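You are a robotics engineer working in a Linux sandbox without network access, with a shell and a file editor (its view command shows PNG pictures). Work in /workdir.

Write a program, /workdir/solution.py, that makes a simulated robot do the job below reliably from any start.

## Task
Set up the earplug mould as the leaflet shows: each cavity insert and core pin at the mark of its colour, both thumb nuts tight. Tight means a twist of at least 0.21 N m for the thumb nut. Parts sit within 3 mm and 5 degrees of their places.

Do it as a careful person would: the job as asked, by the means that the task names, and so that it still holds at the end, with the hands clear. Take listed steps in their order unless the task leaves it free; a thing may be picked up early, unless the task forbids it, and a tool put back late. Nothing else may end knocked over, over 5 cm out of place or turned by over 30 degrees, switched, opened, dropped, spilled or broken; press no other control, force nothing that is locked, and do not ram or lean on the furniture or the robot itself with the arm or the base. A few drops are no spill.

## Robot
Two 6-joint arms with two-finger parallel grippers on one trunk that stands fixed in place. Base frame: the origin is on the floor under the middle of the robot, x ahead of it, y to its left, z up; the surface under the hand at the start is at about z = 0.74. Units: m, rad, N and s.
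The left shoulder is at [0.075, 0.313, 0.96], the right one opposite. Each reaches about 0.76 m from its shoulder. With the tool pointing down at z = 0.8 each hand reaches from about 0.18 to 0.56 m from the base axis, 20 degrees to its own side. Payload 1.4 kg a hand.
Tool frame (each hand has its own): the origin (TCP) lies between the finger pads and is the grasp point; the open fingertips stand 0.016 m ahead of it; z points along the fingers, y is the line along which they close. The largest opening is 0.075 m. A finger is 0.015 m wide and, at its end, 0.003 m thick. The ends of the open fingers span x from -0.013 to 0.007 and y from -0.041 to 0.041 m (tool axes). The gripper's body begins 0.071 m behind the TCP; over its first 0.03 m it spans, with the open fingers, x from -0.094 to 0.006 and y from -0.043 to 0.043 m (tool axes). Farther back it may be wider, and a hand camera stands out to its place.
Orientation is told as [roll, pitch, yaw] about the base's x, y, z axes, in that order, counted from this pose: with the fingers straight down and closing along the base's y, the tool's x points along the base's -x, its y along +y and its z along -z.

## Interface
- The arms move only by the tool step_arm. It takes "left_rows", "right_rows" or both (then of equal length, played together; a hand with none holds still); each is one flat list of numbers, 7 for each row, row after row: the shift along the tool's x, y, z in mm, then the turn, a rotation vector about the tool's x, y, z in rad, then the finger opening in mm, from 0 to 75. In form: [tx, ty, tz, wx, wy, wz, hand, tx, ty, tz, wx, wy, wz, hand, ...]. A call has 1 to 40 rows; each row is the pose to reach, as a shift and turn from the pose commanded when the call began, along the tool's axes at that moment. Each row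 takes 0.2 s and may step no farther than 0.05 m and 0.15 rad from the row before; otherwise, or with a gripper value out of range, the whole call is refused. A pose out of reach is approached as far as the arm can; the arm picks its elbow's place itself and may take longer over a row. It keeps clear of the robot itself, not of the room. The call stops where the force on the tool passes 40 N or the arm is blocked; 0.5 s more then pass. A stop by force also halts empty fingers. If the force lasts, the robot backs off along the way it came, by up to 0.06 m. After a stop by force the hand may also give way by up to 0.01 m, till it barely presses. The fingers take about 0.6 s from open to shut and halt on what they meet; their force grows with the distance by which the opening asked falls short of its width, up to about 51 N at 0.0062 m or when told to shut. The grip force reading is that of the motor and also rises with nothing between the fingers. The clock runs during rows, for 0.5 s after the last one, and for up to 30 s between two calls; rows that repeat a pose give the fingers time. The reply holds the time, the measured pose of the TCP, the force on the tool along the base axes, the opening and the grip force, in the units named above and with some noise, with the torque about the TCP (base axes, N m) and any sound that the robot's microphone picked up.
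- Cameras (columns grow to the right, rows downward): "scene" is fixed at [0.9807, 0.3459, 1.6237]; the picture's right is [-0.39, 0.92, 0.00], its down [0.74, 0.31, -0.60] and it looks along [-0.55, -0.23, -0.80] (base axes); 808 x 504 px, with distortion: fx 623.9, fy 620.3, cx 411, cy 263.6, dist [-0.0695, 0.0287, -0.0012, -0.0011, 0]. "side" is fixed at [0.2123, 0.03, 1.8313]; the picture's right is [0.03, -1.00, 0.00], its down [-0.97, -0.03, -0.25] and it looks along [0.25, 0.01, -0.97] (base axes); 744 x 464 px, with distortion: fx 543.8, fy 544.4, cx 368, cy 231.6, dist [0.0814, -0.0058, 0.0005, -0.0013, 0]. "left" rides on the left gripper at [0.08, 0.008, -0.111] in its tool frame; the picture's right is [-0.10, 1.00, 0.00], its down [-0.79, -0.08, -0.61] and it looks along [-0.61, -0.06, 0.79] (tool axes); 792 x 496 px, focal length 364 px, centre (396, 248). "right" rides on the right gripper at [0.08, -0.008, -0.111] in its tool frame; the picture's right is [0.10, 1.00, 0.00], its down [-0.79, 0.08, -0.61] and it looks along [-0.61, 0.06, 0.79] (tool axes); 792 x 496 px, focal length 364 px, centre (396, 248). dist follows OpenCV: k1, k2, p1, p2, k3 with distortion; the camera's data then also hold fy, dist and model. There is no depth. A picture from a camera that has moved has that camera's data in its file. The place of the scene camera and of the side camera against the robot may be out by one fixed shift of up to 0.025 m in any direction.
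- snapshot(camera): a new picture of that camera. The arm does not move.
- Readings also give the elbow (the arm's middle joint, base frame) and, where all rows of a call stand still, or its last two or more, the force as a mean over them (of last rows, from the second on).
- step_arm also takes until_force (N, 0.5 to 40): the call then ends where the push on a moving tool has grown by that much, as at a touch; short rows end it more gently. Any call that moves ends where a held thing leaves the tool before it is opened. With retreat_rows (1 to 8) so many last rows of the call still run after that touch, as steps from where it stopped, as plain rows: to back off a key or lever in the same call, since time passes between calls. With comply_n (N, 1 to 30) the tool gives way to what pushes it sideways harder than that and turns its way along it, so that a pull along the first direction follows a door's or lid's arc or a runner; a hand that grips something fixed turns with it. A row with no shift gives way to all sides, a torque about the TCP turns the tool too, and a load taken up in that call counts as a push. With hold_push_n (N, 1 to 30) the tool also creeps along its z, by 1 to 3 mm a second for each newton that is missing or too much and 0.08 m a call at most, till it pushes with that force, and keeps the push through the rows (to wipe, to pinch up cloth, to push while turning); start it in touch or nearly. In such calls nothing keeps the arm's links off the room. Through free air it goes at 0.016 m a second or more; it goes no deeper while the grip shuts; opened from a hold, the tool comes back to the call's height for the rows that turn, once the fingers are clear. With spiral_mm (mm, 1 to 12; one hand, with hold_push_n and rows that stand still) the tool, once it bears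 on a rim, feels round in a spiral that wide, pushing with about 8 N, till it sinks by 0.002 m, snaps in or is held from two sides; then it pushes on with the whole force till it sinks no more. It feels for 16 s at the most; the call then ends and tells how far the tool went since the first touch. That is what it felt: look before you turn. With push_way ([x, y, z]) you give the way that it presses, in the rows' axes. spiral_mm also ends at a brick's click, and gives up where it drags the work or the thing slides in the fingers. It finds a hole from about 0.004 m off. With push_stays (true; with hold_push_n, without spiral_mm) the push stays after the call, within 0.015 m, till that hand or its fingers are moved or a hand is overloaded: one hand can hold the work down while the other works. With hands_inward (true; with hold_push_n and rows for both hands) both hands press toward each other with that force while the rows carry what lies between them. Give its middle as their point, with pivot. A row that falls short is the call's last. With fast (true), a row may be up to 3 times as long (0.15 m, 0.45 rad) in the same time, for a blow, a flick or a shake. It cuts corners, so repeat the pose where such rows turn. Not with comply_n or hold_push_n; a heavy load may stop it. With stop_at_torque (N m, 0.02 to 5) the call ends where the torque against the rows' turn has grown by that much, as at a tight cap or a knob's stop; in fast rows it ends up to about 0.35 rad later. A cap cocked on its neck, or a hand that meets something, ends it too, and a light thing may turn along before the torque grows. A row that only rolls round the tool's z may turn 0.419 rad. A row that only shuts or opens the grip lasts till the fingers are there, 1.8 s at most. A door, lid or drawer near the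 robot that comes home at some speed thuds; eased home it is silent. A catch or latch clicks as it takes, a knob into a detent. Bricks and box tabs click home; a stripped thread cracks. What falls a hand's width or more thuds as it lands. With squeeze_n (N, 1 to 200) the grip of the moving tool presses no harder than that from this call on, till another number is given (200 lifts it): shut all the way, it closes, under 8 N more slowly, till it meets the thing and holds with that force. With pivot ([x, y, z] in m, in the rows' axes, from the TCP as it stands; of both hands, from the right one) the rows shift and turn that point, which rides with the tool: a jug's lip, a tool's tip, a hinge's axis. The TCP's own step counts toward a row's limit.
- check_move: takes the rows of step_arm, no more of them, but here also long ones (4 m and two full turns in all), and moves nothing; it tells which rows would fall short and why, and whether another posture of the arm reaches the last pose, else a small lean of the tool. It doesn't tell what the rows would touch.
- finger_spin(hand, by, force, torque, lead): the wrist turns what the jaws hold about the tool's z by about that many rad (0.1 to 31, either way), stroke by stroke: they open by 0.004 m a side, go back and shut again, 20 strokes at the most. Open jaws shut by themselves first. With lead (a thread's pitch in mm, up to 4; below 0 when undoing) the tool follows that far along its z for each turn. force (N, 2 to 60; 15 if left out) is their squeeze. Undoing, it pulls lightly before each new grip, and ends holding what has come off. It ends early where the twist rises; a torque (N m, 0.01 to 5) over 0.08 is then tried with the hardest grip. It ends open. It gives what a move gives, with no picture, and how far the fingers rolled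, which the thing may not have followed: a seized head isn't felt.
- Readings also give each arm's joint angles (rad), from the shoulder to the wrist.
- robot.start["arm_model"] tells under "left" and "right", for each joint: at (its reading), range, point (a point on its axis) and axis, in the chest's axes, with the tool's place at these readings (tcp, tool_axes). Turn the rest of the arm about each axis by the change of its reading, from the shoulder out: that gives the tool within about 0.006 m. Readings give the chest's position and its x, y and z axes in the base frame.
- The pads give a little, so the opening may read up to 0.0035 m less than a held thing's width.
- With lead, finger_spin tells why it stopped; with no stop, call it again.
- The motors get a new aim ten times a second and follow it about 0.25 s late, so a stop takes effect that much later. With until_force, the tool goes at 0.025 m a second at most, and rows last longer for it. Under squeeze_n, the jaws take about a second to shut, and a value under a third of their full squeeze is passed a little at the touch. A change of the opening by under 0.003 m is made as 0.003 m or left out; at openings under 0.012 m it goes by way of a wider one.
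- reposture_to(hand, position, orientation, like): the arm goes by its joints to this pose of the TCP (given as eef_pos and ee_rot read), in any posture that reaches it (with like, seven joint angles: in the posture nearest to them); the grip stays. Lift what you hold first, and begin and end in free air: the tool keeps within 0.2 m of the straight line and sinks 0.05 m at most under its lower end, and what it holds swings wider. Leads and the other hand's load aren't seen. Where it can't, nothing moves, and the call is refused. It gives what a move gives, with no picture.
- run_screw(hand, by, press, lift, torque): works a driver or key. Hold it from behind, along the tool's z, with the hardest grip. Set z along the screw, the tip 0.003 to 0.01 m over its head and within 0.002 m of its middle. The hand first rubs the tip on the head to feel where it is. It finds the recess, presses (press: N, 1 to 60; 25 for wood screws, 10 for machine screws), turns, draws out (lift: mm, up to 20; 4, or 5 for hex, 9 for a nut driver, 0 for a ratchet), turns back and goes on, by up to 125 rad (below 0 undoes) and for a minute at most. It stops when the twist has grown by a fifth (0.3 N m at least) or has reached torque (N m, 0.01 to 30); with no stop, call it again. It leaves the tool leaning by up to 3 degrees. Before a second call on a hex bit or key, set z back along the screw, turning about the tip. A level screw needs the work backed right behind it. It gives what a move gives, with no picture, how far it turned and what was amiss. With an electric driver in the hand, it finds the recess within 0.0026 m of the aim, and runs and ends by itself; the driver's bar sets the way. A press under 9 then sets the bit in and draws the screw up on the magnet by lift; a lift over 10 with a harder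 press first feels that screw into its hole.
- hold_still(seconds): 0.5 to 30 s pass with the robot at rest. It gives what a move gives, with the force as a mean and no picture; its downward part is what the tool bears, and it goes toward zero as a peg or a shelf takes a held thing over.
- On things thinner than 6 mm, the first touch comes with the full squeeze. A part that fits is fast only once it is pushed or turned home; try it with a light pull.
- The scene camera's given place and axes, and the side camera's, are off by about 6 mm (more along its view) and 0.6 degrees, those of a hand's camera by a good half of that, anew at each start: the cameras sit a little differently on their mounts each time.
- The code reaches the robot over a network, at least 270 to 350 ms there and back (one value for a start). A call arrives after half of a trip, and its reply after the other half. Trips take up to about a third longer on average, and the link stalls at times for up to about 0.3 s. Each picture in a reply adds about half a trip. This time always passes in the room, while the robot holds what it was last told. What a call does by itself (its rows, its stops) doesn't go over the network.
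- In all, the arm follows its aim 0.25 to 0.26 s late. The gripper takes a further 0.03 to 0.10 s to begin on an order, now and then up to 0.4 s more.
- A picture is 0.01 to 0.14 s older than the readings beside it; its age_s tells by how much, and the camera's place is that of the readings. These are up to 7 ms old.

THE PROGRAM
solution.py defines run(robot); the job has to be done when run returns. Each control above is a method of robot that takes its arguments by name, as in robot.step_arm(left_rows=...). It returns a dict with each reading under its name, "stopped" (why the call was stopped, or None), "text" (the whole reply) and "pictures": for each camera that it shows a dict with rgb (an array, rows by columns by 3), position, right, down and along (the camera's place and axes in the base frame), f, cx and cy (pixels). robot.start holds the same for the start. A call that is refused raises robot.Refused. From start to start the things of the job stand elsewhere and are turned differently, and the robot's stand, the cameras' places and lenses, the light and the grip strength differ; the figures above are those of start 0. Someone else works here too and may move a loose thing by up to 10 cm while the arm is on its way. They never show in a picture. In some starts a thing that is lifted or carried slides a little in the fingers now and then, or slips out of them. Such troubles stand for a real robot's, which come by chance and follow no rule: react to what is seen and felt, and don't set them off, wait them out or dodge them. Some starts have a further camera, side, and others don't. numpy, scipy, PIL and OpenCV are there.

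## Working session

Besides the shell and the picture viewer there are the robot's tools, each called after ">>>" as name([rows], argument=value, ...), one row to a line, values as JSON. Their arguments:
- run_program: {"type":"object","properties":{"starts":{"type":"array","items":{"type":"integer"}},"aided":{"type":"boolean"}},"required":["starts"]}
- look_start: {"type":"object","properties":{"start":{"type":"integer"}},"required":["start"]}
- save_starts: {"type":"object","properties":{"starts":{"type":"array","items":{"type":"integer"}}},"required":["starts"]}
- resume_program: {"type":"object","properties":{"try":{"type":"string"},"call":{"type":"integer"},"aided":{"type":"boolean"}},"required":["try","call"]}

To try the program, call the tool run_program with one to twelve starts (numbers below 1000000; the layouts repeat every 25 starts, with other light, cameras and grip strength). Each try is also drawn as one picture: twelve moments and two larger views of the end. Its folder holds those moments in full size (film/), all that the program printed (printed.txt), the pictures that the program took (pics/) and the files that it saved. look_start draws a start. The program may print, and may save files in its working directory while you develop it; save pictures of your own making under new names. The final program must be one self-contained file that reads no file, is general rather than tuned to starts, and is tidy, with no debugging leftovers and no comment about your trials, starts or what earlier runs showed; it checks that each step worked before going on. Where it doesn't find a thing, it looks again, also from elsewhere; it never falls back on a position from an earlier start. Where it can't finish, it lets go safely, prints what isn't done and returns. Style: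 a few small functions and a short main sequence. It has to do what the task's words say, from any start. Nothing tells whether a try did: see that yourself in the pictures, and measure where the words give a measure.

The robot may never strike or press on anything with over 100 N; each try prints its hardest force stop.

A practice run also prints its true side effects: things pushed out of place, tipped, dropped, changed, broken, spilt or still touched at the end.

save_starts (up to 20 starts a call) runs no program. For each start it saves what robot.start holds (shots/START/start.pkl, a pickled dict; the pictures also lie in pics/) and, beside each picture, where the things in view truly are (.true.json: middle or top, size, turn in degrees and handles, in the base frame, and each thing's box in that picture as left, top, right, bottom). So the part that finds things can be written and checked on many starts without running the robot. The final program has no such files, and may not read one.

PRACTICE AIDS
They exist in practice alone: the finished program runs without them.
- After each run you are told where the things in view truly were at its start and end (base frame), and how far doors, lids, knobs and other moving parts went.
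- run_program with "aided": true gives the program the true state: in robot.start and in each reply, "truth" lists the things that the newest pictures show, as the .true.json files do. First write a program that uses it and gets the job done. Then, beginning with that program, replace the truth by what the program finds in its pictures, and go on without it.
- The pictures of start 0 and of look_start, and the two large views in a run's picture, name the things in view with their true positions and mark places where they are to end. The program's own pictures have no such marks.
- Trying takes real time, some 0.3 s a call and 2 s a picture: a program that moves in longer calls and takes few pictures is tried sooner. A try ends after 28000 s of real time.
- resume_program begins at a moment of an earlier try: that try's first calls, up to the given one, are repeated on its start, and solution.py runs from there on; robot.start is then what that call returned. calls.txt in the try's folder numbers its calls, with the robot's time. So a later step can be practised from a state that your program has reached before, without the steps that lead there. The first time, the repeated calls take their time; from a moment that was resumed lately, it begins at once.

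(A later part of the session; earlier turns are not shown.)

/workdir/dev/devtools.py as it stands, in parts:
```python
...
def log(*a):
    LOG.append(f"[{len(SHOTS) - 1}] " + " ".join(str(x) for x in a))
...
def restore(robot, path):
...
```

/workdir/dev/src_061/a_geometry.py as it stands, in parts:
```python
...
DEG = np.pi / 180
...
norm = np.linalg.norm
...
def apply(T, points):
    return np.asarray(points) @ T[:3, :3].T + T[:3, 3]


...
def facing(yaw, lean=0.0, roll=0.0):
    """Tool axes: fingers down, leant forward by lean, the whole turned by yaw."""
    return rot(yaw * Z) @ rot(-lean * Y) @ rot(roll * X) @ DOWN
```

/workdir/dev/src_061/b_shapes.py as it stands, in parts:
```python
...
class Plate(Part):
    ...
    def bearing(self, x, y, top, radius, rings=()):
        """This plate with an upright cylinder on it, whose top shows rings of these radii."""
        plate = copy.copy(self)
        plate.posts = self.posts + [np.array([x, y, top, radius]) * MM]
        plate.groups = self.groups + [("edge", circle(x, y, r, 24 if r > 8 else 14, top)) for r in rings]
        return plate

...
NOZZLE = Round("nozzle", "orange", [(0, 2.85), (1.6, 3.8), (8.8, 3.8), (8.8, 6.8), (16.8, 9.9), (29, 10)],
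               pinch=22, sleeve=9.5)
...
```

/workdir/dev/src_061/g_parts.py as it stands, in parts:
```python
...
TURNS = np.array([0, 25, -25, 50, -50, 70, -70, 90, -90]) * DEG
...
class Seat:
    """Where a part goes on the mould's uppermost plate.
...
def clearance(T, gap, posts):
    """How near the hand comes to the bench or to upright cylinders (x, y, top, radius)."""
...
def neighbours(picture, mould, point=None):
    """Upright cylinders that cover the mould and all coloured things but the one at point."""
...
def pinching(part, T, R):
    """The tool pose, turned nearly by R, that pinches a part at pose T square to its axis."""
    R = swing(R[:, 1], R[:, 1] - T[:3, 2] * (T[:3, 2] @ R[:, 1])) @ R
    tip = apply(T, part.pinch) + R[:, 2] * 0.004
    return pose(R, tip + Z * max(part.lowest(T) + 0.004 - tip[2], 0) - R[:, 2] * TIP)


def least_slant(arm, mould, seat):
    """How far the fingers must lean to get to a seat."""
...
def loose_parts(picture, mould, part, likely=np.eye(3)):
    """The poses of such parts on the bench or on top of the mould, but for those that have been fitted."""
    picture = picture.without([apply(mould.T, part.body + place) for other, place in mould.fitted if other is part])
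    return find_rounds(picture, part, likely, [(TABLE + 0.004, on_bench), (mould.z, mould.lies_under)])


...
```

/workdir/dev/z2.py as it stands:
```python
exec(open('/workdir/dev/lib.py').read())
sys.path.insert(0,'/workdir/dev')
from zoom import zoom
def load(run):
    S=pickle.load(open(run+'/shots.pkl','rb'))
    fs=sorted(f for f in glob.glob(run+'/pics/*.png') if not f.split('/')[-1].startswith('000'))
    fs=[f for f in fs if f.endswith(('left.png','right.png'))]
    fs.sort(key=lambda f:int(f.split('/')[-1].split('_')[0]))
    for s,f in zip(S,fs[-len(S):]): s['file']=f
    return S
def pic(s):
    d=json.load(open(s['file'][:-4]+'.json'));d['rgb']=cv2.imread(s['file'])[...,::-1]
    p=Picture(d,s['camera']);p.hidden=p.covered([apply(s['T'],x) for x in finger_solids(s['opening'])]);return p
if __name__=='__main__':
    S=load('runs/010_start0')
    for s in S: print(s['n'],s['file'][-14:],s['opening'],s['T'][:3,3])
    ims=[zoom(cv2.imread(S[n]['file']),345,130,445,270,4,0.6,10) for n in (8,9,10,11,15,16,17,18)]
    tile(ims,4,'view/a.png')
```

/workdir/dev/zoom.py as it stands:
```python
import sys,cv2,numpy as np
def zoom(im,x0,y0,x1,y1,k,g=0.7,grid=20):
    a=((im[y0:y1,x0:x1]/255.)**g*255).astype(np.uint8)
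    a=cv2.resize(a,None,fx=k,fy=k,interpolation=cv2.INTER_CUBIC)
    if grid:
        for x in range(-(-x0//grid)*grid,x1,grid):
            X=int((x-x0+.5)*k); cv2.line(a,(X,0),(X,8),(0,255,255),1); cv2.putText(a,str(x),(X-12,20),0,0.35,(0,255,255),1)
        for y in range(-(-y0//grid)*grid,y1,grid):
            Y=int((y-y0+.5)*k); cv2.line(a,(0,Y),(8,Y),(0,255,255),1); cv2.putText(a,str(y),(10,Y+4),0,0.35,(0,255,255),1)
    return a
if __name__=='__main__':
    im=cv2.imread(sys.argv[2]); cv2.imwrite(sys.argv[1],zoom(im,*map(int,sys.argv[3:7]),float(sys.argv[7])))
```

```bash
cd /workdir; python3 - <<'EOF'
import glob,re,numpy as np,collections
sh=[];pl=collections.defaultdict(list);pc=collections.defaultdict(list)
for run in sorted(glob.glob('runs/05[57]_*')):
    L=open(run+'/log.txt').read().split('\n'); cur=None
    for i,l in enumerate(L):
        m=re.search(r'STEP (\w+) (.*) call',l)
        if m: cur=(m.group(2).split() or [''])[-1]
        if '  at [' in l: sh.append((float(L[i-1].split()[-2]),int(L[i-1].split()[-1]),run[5:],cur,l[:5]))
        m=re.search(r'plan .* clear (\S+) turn (\S+) slant (\S+)',l)
        if m: pl[cur].append([float(x) for x in m.groups()])
        m=re.search(r'place clear (\S+) turn (\S+) view (\S+) slant (\S+)',l)
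        if m: pc[cur].append([float(x) for x in m.groups()])
sh.sort(); print(len(sh),sh[:14]); print(np.percentile([s[0] for s in sh],[1,5,20,50]))
for k,v in pl.items():
    v=np.array(v); print('grip',k,sorted(collections.Counter(v[:,2].astype(int).tolist()).items()),'clear',np.percentile(v[:,0],[0,10,50]).round(1), [(c,s) for c,_,s in v.tolist() if c<5])
for k,v in pc.items():
    v=np.array(v); print('place',k,'slant',np.percentile(v[:,3],[0,50,90,100]).round(),'view',np.percentile(v[:,2],[0,10,50]).round(),'turn',np.percentile(np.abs(v[:,1]),[50,90,100]).round())
EOF
cat > /tmp/r2.py <<'EOF'
__name__='x'
exec(open('/workdir/dev/z2.py').read())
exec(open('/workdir/dev/devtools.py').read().split('def checkpoint')[1].join(['def checkpoint','']))
arms,mould=restore(None,'runs/063_start311/c889.pkl'); S=load('runs/063_start311'); P=pic(S[202])
T=loose_parts(P,mould,NOZZLE)[0]; print(T[:3,3]); posts=neighbours(P,mould,apply(T,NOZZLE.middle))
print([p.round(3) for p in posts if norm(p[:2]-T[:2,3])<0.08])
print(least_slant(arms[1],mould,Seat(NOZZLE,(0,0.017,-0.0088),0.0088,lean=25))/DEG)
for lean in (25,30,35,40): print(lean,[round(clearance(pinching(NOZZLE,T,facing(arms[1].bearing(T[:3,3])+t,lean*DEG)),0.034,posts)*1000,1) for t in TURNS])
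EOF
python3 /tmp/r2.py
```

```text
1016 [(0.64, 108, '057_start100', 'nozzle', '[212]'), (0.64, 150, '055_start104', 'pin', '[184]'), (0.66, 98, '057_start100', 'nozzle', '[211]'), (0.66, 106, '055_start104', 'insert', '[37] '), (0.67, 111, '057_start105', 'pin', '[218]'), (0.68, 128, '055_start104', 'insert', '[33] '), (0.69, 115, '057_start100', 'nozzle', '[213]'), (0.7, 179, '055_start104', 'pin', '[181]'), (0.71, 162, '057_start101', 'pin', '[179]'), (0.72, 106, '057_start100', 'nozzle', '[215]'), (0.72, 126, '055_start104', 'insert', '[36] '), (0.72, 174, '055_start104', 'pin', '[183]'), (0.72, 179, '055_start104', 'pin', '[182]'), (0.73, 135, '055_start104', 'insert', '[35] ')]
[0.72 0.81 0.86 0.91]
grip insert [(10, 70), (15, 4), (25, 2)] clear [ 5.3  8.7 24.7] []
grip nut [(-7, 1), (0, 18), (1, 1), (2, 1), (3, 2), (4, 1), (5, 9), (8, 1), (10, 2), (15, 1), (25, 1)] clear [ 5.4 10.6 13.7] []
grip pin [(25, 76)] clear [ 6.3 10.9 14.8] []
grip nozzle [(-22, 1), (-17, 1), (-16, 1), (20, 1), (24, 1), (25, 16), (30, 1)] clear [ 0.8  5.  32.5] [(0.8, 20.0), (3.8, 25.0)]
place insert slant [10. 10. 11. 25.] view [ 80. 108. 154.] turn [ 30.  89. 100.]
place nut slant [ 1.  2. 10. 26.] view [128. 137. 160.] turn [10. 20. 40.]
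place pin slant [25. 25. 26. 26.] view [ 63.  80. 150.] turn [ 40.  90. 100.]
place nozzle slant [25. 26. 26. 31.] view [103. 113. 245.] turn [ 30.  90. 100.]
[ 0.434 -0.22   0.742]
[array([ 0.444, -0.216,  0.782,  0.012])]
25.000000000000004
25 [np.float64(3.3), np.float64(2.3), np.float64(-1.0), np.float64(-1.7), np.float64(-4.1), np.float64(-4.1), np.float64(-5.3), np.float64(-5.3), np.float64(-5.3)]
30 [np.float64(3.4), np.float64(2.4), np.float64(-1.0), np.float64(-1.8), np.float64(-4.1), np.float64(-4.1), np.float64(-5.3), np.float64(-5.4), np.float64(-5.4)]
35 [np.float64(3.6), np.float64(2.5), np.float64(-0.9), np.float64(-1.8), np.float64(-5.9), np.float64(-4.1), np.float64(-5.3), np.float64(-5.4), np.float64(-5.4)]
40 [np.float64(3.7), np.float64(2.7), np.float64(-2.7), np.float64(-1.7), np.float64(-7.3), np.float64(-4.1), np.float64(-7.3), np.float64(-5.4), np.float64(-5.3)]
```

```bash
cd /workdir && cmp solution.py dev/final_061.py && wc -l solution.py src/*.py && cat src/g_parts.py
```

```text
  1676 solution.py
    86 src/a_geometry.py
   160 src/b_shapes.py
   298 src/c_vision.py
   317 src/d_arm.py
   119 src/e_mould.py
   115 src/f_tow.py
   396 src/g_parts.py
    86 src/h_lid.py
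    83 src/i_nuts.py
    43 src/z_main.py
  3379 total


# ---------------------------------------------------------------- taking up the round parts

SLACK = 2.5 * MM
TURNS = np.array([0, 25, -25, 50, -50, 70, -70, 90, -90]) * DEG
# Points on a finger and on the underside of the hand, in tool axes.
FINGER_SKIN = np.array([(x, y, z) for z, back, front, thick in ((16, -5, 5, 3.6), (6, -13, 6, 4.5), (-4, -22, 7, 5.5),
                                                                (-14, -30, 8, 7), (-30, -40, 10, 16))
                        for x in np.linspace(back, front, 6) for y in (0, thick)]) * MM
HAND_SKIN = np.array([(x, y, z) for x, z in ((-60, -60), (-94, -71), (-94, -101), (70, -85), (97, -98), (111, -116))
                      for y in np.linspace(-40, 40, 5)]) * MM


class Seat:
    """Where a part goes on the mould's uppermost plate.

    Counted up from that place, the part is a close fit from the height entry down, and the hand leaves it
    at the height rest. The fingers lean by lean degrees or more, so that the camera sees past them.
    """

    def __init__(self, part, place, entry, lean=0, rest=0.0):
        self.part, self.place, self.entry, self.lean, self.rest = part, np.array(place), entry, lean, rest
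        self.tries = 0


def slant(grasp):
    """How far the fingers lean forward when the part that they hold so stands upright."""
    return np.arctan2(-grasp[0, 2], -grasp[2, 2])


def clearance(T, gap, posts):
    """How near the hand comes to the bench or to upright cylinders (x, y, top, radius)."""
    fingers = [apply(T, (FINGER_SKIN + Y * gap / 2) * [1, side, 1]) for side in (-1, 1)]
    hand = apply(T, HAND_SKIN)
    points, posts = np.vstack(fingers + [hand])[:, None], np.array(posts)
    apart = np.maximum(norm(points[..., :2] - posts[:, :2], axis=2) - posts[:, 3], points[..., 2] - posts[:, 2])
    return min(apart.min(), hand[:, 2].min() - TABLE - 0.016)


def roomiest(arm, tools, gap, posts, rise, rank=lambda T: 0):
    """The first of these tool poses that is in reach and has room for the hand; None if none is in reach."""
    def order(T):
        room = clearance(T, gap, posts)
        return room < 0, rank(T) * (room >= 0), -min(room, 5 * MM)

    for T in sorted(tools, key=order):
        if arm.reaches(shifted(T, 0.012 * level(arm.bearing(T[:3, 3]))), rise) and arm.reaches(T):
            return T
    return None


def neighbours(picture, mould, point=None):
    """Upright cylinders that cover the mould and all coloured things but the one at point."""
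    spots = picture.spots()
    if point is not None:
        own = picture.on_level(picture.project(point), TABLE + 0.026)
        spots = [spot for spot in spots if norm(spot - own) > 0.014]
    return [np.r_[spot[:2], TABLE + 0.042, 0.012] for spot in spots] + mould.posts()


def pinching(part, T, R):
    """The tool pose, turned nearly by R, that pinches a part at pose T square to its axis."""
    R = swing(R[:, 1], R[:, 1] - T[:3, 2] * (T[:3, 2] @ R[:, 1])) @ R
    tip = apply(T, part.pinch) + R[:, 2] * 0.004
    return pose(R, tip + Z * max(part.lowest(T) + 0.004 - tip[2], 0) - R[:, 2] * TIP)


def least_slant(arm, mould, seat):
    """How far the fingers must lean to get to a seat."""
    tip = apply(mould.T, seat.place + seat.part.pinch - Z * 0.004)
    for turn in (0, -0.9 * arm.sign):
        T = pointing(arm, tip + 0.015 * level(arm.bearing(tip)), seat.lean, turn=turn, rise=0.07)
        if T is not None:
            return angle_between(T[:3, 2], -Z)
    raise Mishap(f"the place of the {seat.part.name} is out of reach")


def plan_grip(arm, mould, seat, T, posts):
    """The tool pose for taking up a part at T that comes nearest to suiting its seat; None if it is out of reach."""
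    part, outward, least = seat.part, arm.bearing(T[:3, 3]), least_slant(arm, mould, seat)

    def unhandy(tool):
        held = slant(inv(tool) @ T)
        return round(max(max(least, 25 * DEG * (T[0, 3] > 0.52)) - held, held - 42 * DEG, 0) / (5 * DEG))

    axes = [facing(outward + turn, lean * DEG) for turn in np.roll(TURNS, 2 - 2 * seat.tries)
            for lean in sorted(range(-45, 46, 5), key=abs)]
    tools = [pinching(part, T, R) for R in axes if abs(R[:, 1] @ T[:3, 2]) < 0.35]
    tool = roomiest(arm, tools, part.width + 0.014, posts, 0.055, unhandy)
    if tool is not None: log("  plan", part.name, T[:3, 3] * 1000, T[:3, 2], 'clear', round(clearance(tool, part.width + 0.014, posts) * 1000, 1), 'turn', round(wrap(heading(-tool[:3, 0]) - outward) / DEG), 'slant', round(slant(inv(tool) @ T) / DEG), tool[:3, 2])
    return tool


def loose_parts(picture, mould, part, likely=np.eye(3)):
    """The poses of such parts on the bench or on top of the mould, but for those that have been fitted."""
    picture = picture.without([apply(mould.T, part.body + place) for other, place in mould.fitted if other is part])
    return find_rounds(picture, part, likely, [(TABLE + 0.004, on_bench), (mould.z, mould.lies_under)])


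def hover(arm, mould, seat, T, picture):
    """Go over a part that a picture shows at T and look again; gives its pose and a grip, or None."""
    part, posts = seat.part, []
    for _ in range(3):
        posts = [post for post in posts if norm(post[:2] - T[:2, 3]) > 0.03]
        posts += neighbours(picture, mould, apply(T, part.middle))
        tool = plan_grip(arm, mould, seat, T, posts)
        if tool is None:
            break
        arm.gap = part.width + 0.014
        arm.travel(shifted(tool, Z * 0.045))
        picture, planned = arm.look(), T
        found = loose_parts(picture, mould, part, T[:3, :3])
        if not found:
            break
        T = min(found, key=lambda seen: norm(offset(seen, planned)[:3]))
        if norm(offset(T, planned)[:3]) < 0.02 and angle_between(T[:3, 2], planned[:3, 2]) < 10 * DEG:
            return T, tool
    return None


def take_up(arm, part, T, tool):
    """Close in on a part from above, looking on the way, and lift it."""
    R = tool[:3, :3]
    for height, doubt in (0.033, 9 * MM), (0.016, 3 * MM), (0, 0.4 * MM):
        arm.move(shifted(pinching(part, T, R), Z * height), 0.005)
        picture = arm.look()
        fit = fit_round(picture, part.loose(T), T, by_sight(picture, T, doubt, 0.5 * DEG))
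        log("  near", part.name, fit.T[:3, 3] * 1000, fit.T[:3, 2], round(fit.share(), 2))
        if fit.share() < 0.45:
            raise Mishap(f"the {part.name} is not between the fingers")
        T = fit.T
    if norm(offset(arm.T, pinching(part, T, R))[:3]) > 1.5 * MM:
        arm.settle(pinching(part, T, R), 1.2 * MM)
    arm.pinch(part)
    if part.loose(T) is not part and arm.opening > part.width - 0.9 * MM:  # the fingertips have caught its holder too
        arm.grip(part.width + 0.008)
        arm.settle(shifted(arm.T, Z * 2.5 * MM))
        arm.pinch(part)
    grasp = inv(arm.T) @ T
    axis, pinch = unit(grasp[:3, 2] * [1, 0, 1]), apply(grasp, part.pinch) * [1, 0, 1]
    arm.held, arm.grasp = part, pose(swing(Z, axis), pinch - axis * part.pinch[2])
    arm.move(shifted(arm.T, Z * 0.04), 0.004)
    look_holding(arm, doubt=2 * MM)


def take_seen(arm, mould, seat, picture):
    """Take up a part that a picture shows; False if it shows none within reach."""
    for T in loose_parts(picture, mould, seat.part):
        plan = hover(arm, mould, seat, T, picture)
        if plan:
            take_up(arm, seat.part, *plan)
            return True
    return False


def fetch(arms, mould, seat):
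    """Search the bench for a part and take it up."""
    for arm in arms:
        make_way(arms, arm)
        if any(take_seen(arm, mould, seat, picture) for picture in views(arm)):
            return
    raise Mishap(f"the {seat.part.name} is not to be seen within reach")


def put_down(arm, mould):
    """Set the held part on the bare bench, as upright as the hand can, or else with its top away from the middle."""
    part, lean = arm.held, slant(arm.grasp)
    arm.travel(pose(facing(0), (0.27, 0.34 * arm.sign, 0.93)))
    posts, tools = neighbours(look_holding(arm), mould, apply(arm.T @ arm.grasp, part.middle)), []
    for share, x, y in itertools.product((1, 0.8, 0.6, 0), (0.3, 0.27), (0.33, 0.39, 0.27)):
        T = pose(facing(np.copysign(np.pi / 2, lean) * arm.sign, share * np.clip(lean, -45 * DEG, 45 * DEG)))
        tools.append(shifted(T, [x, y * arm.sign, TABLE - min(part.lowest(T @ arm.grasp), T[2, 2] * TIP - 0.004)]))
    tool = roomiest(arm, tools, min(part.width + 0.014, OPEN), posts, 0.05)
    if tool is None:
        raise Mishap(f"there is no place to put the {part.name} down")
    log("  put down", tool[:3, 3] * 1000, tool[:3, 2], (tool @ arm.grasp)[:3, 2])
    arm.travel(shifted(tool, Z * 0.03))
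    arm.move(shifted(tool, -Z * MM), 0.003)
    arm.let_go(min(part.width + 0.014, OPEN), 0.05)


# ---------------------------------------------------------------- setting them in

def look_holding(arm, depth=-1.0, doubt=0.4 * MM):
    """A picture, from which the held part's place between the fingers is renewed."""
    picture, expected, part = arm.look(), arm.T @ arm.grasp, arm.held.sunk(depth)
    pinch = trusted(np.array([9, 0.5, 9]) * MM, np.array([0.5, 12, 0.5]) * DEG, arm.T[:3, :3])
    fit = fit_edges(picture, part, expected, pinch + by_sight(picture, expected, doubt, 0.5 * DEG), (3, 2, 2))
    for turn in (0.5 * DEG, 12 * DEG):
        if fit.share() < 0.78:
            trust = pinch + by_sight(picture, expected, 4 * MM, turn)
            start = None if part is LID else fit_patch(picture, part, expected, trust, (16, 8, 5, 3)).T
            slid = fit_edges(picture, part, expected, trust, (12, 8, 5, 3, 2) if part is LID else (3, 2, 2), start)
            log("   loose", round(fit.share(), 2), round(slid.share(), 2))
            fit = slid if slid.share() > fit.share() + 0.15 else fit
    log("   held", offset(inv(arm.T) @ fit.T, arm.grasp) * U6, round(fit.share(), 2))
    picture.hide([apply(fit.T, arm.held.body)])
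    arm.grasp = inv(arm.T) @ fit.T
    return picture


def over_seat(arm, mould, place, R=None):
    """The tool pose, nearly turned by R, that stands the held part at a place of the mould."""
    R = mould.T[:3, :3] @ arm.grasp[:3, :3].T if R is None else swing(R @ arm.grasp[:3, 2], mould.T[:3, 2]) @ R
    return pose(R, apply(mould.T, place) - R @ arm.grasp[:3, 3])


def standing(arm, mould, place):
    """Where the held part's foot is, counted from a place of the mould."""
    return apply(inv(mould.T) @ arm.T, arm.grasp[:3, 3]) - place


def watch(arm, mould, place):
    """Look at the held part and the mould; gives where the part stands against its place."""
    if not mould.track(look_holding(arm, -standing(arm, mould, np.zeros(3))[2])):
        raise Mishap("the mould is lost from sight")
    log("  at", standing(arm, mould, place) * 1000)
    return standing(arm, mould, place)


def in_view(arm, mould, T):
    """How many of the mould's edge points the camera would see past the fingers at T."""
    eye = T @ arm.mount
    rays = apply(inv(eye) @ mould.T, mould.plate.edges(apply(inv(mould.T), eye[:3, 3]))[0][:, :3])
    x, y = rays[:, 0] / rays[:, 2], rays[:, 1] / rays[:, 2]
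    return np.sum((y > -0.65) & (y < np.abs(x) - 0.2))


def approach(arm, mould, seat):
    """Bring the held part over its seat, turned for a better view at each new try; gives the tool's axes."""
    place, height = seat.place + Z * seat.rest, seat.entry - seat.rest + 0.02
    outward = arm.bearing(apply(mould.T, place))
    axes = [facing(outward + turn * DEG, slant(arm.grasp)) for turn in range(-100, 101, 10)]
    tools = sorted((over_seat(arm, mould, place, R) for R in axes), key=lambda T: (
        20 * abs(wrap(heading(-T[:3, 0]) - outward)) - min(in_view(arm, mould, T), 80 + 50 * seat.tries)))
    T = roomiest(arm, tools, arm.held.width + 0.007, mould.posts(), height + 0.03)
    if T is None:
        raise Mishap(f"the place of the {arm.held.name} is out of reach")
    R = T[:3, :3]
    log("  place", 'clear', clearance(T, arm.held.width + 0.007, mould.posts()), 'turn', wrap(heading(-R[:, 0]) - outward) / DEG, 'view', in_view(arm, mould, T), 'slant', slant(arm.grasp) / DEG)
    aloft = over_seat(arm, mould, place * [0.5, 0.5, 1] + Z * (height + 0.045), R)
    arm.travel(shifted(aloft, 0.025 * level(heading(-R[:, 0]))))
    if not mould.see(arm, look_holding(arm)):
        mould.overview(arm)
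    arm.travel(over_seat(arm, mould, place + Z * height, R), 0.85)
    return R


def touch_down(arm, mould, mouth, R):
    """Stand the held part on the mouth of its hole."""
    for height in (7 * MM, 3 * MM):
        arm.move(over_seat(arm, mould, mouth + Z * height, R), 0.003)
        watch(arm, mould, mouth)
    arm.trim(over_seat(arm, mould, mouth, R), arm.grasp[:3, 3])
    arm.dip(max(standing(arm, mould, mouth)[2], 0) + 6 * MM)
    watch(arm, mould, mouth)
    log("  touch", standing(arm, mould, mouth)[2] * 1000)


def seek(arm, mould, mouth):
    """Slide the held part about on the rim of its hole; True once it has dropped in."""
    effort = 1.5
    for count in range(10):
        at = standing(arm, mould, mouth)
        log("   seek", at * 1000, round(effort, 1))
        if at[2] < -4 * MM or norm(at[:2]) > 3.5 * MM:
            break
        goal = level(2.4 * count) * 0.45 * MM * count ** 0.5
        way = unit((goal - at) * [1, 1, 0])
        shove = mould.T[:3, :3] @ way * effort
        arm.bear(shifted(arm.T, -Z * 2 * MM), [shove * share - Z * 2.5 for share in (0.4, 0.7, 0.85, 1, 1)])
        short = (goal - standing(arm, mould, mouth)) @ way + 0.5 * MM
        effort = np.clip(effort + 300 * np.clip(short, -2 * MM, 2 * MM), 0.5, 4)
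    return standing(arm, mould, mouth)[2] < -4 * MM


def work_down(arm, mould, place, R=None, sway=6, push=7):
    """Press the held part down its close fit, swaying it so that it does not bind; True once it is home."""
    home = over_seat(arm, mould, place - Z * 2 * MM, R)
    arm.follow(arm.path(home, 0.002) or [arm.q], free=False)
    for count in range(10):
        before = standing(arm, mould, place)[2]
        aside = level(1.1 * count) * sway * min(0.5 + count / 4, 1)
        arm.bear(home, [aside * np.sin(turn * np.pi / 4) - Z * min(2 + count, push) for turn in range(1, 9)])
        height = standing(arm, mould, place)[2]
        log("   down", before * 1000, height * 1000)
        if height < 3.5 * MM and before - height < 0.4 * MM:
            return True
    return False


def is_home(arm, mould, place):
    """Whether the held part is seen to stand upright at its place."""
    at = watch(arm, mould, place)
    return norm(at[:2]) < 4 * MM and at[2] < SLACK and angle_between((arm.T @ arm.grasp)[:3, 2], Z) < 9 * DEG


def set_in(arm, mould, seat):
    """Lower the held part into its seat."""
    rest, R = seat.place + Z * seat.rest, approach(arm, mould, seat)
    for attempt in range(4):
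        mouth = seat.place + Z * seat.entry + level(120 * DEG * attempt) * 0.8 * MM * (attempt > 0)
        watch(arm, mould, rest)
        touch_down(arm, mould, mouth, R)
        if seek(arm, mould, mouth) and work_down(arm, mould, rest, R) and is_home(arm, mould, rest):
            return
        arm.move(shifted(arm.T, Z * (0.015 - standing(arm, mould, mouth)[2])), 0.003)
    raise Mishap(f"the {seat.part.name} does not go in")


def sight_in(arm, mould, seat, heights):
    """The height over its place at which a part fits a new picture best, and how well, from 0 to 2."""
    picture, part = arm.look(), seat.part
    column = np.vstack([part.body + seat.place, part.body + seat.place + Z * seat.entry])
    mould.track(picture.without([apply(mould.T, column)]))
    trust, sights = trusted(np.array([0.35, 0.35, 2.5]) * MM, 0.8 * DEG), []
    for place in seat.place + np.outer(heights, Z):
        fit = fit_edges(picture, part.sunk(-place[2]), mould.T @ pose(p=place), trust, (4, 3, 2, 2))
        at = apply(inv(mould.T), fit.T[:3, 3]) - seat.place
        sights.append((at[2], (fit.share() + picture.tinted(part, fit.T)) * (norm(at[:2]) < 2 * MM)))
    log(" seated", np.array(max(sights, key=lambda sight: sight[1])) * [1000, 1])
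    return max(sights, key=lambda sight: sight[1])


def height_seen(arm, mould, seat):
    """How high over its place a part is seen to stand in its seat; None if it is not in it."""
    height, score = sight_in(arm, mould, seat, np.arange(0, seat.entry + 3 * MM, 2.5 * MM))
    return height if score > 1.35 else None


def check_seated(arm, mould, seat, rest):
    height = height_seen(arm, mould, seat)
    if height is None or height > rest + SLACK:
        raise Mishap(f"the {seat.part.name} is not down in its place")
    return height


def left_in(arms, mould, seat):
    """How high an earlier try has left a part in its seat; None if it is not in it."""
    seat.tries += 1
    if seat.tries == 1 or holder(arms):
        return None
    make_way(arms, arms[0])
    mould.visit(arms[0], 0.12)
    mould.visit(arms[0], 0.075, TURNS[seat.tries - 2], seat.place * [1, 1, 0])
    return height_seen(arms[0], mould, seat)


def holder(arms):
    return next((arm for arm in arms if arm.held), None)


def take_anew(arms, mould, seat):
    arm = holder(arms)
    put_down(arm, mould)
    if not take_seen(arm, mould, seat, arm.look()):
        fetch(arms, mould, seat)


def handy_hold(arms, mould, seat):
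    """The arm that holds a part so that it can go to its seat; if need be it is put down and taken anew."""
    if not holder(arms):
        fetch(arms, mould, seat)
    elif seat.tries % 3 == 0:
        take_anew(arms, mould, seat)
    for _ in range(4):
        arm = holder(arms)
        if least_slant(arm, mould, seat) - 12 * DEG < slant(arm.grasp) < 57 * DEG:
            return arm
        take_anew(arms, mould, seat)
    raise Mishap(f"the {seat.part.name} cannot be taken the right way up")


def seat_part(arms, mould, seat):
    """Get a round part into its seat, from wherever it is; gives the height at which it stands there."""
    height, arm, part = left_in(arms, mould, seat), arms[0], seat.part
    if height is not None:
        if height < seat.rest + SLACK:
            return height
        T = mould.T @ pose(p=seat.place + Z * height)
        tool = plan_grip(arm, mould, seat, T, mould.posts())
        if tool is None:
            raise Mishap(f"the {part.name} sticks out of reach")
        arm.gap = part.width + 0.014
        arm.travel(shifted(tool, Z * 0.045))
        take_up(arm, part, T, tool)
    arm = handy_hold(arms, mould, seat)
    set_in(arm, mould, seat)
    arm.let_go(part.width + 0.007, 0.04)
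    return check_seated(arm, mould, seat, seat.rest)


def fit_part(arms, mould, seat):
    seat_part(arms, mould, seat)
    mould.add(seat.part, seat.place)
```

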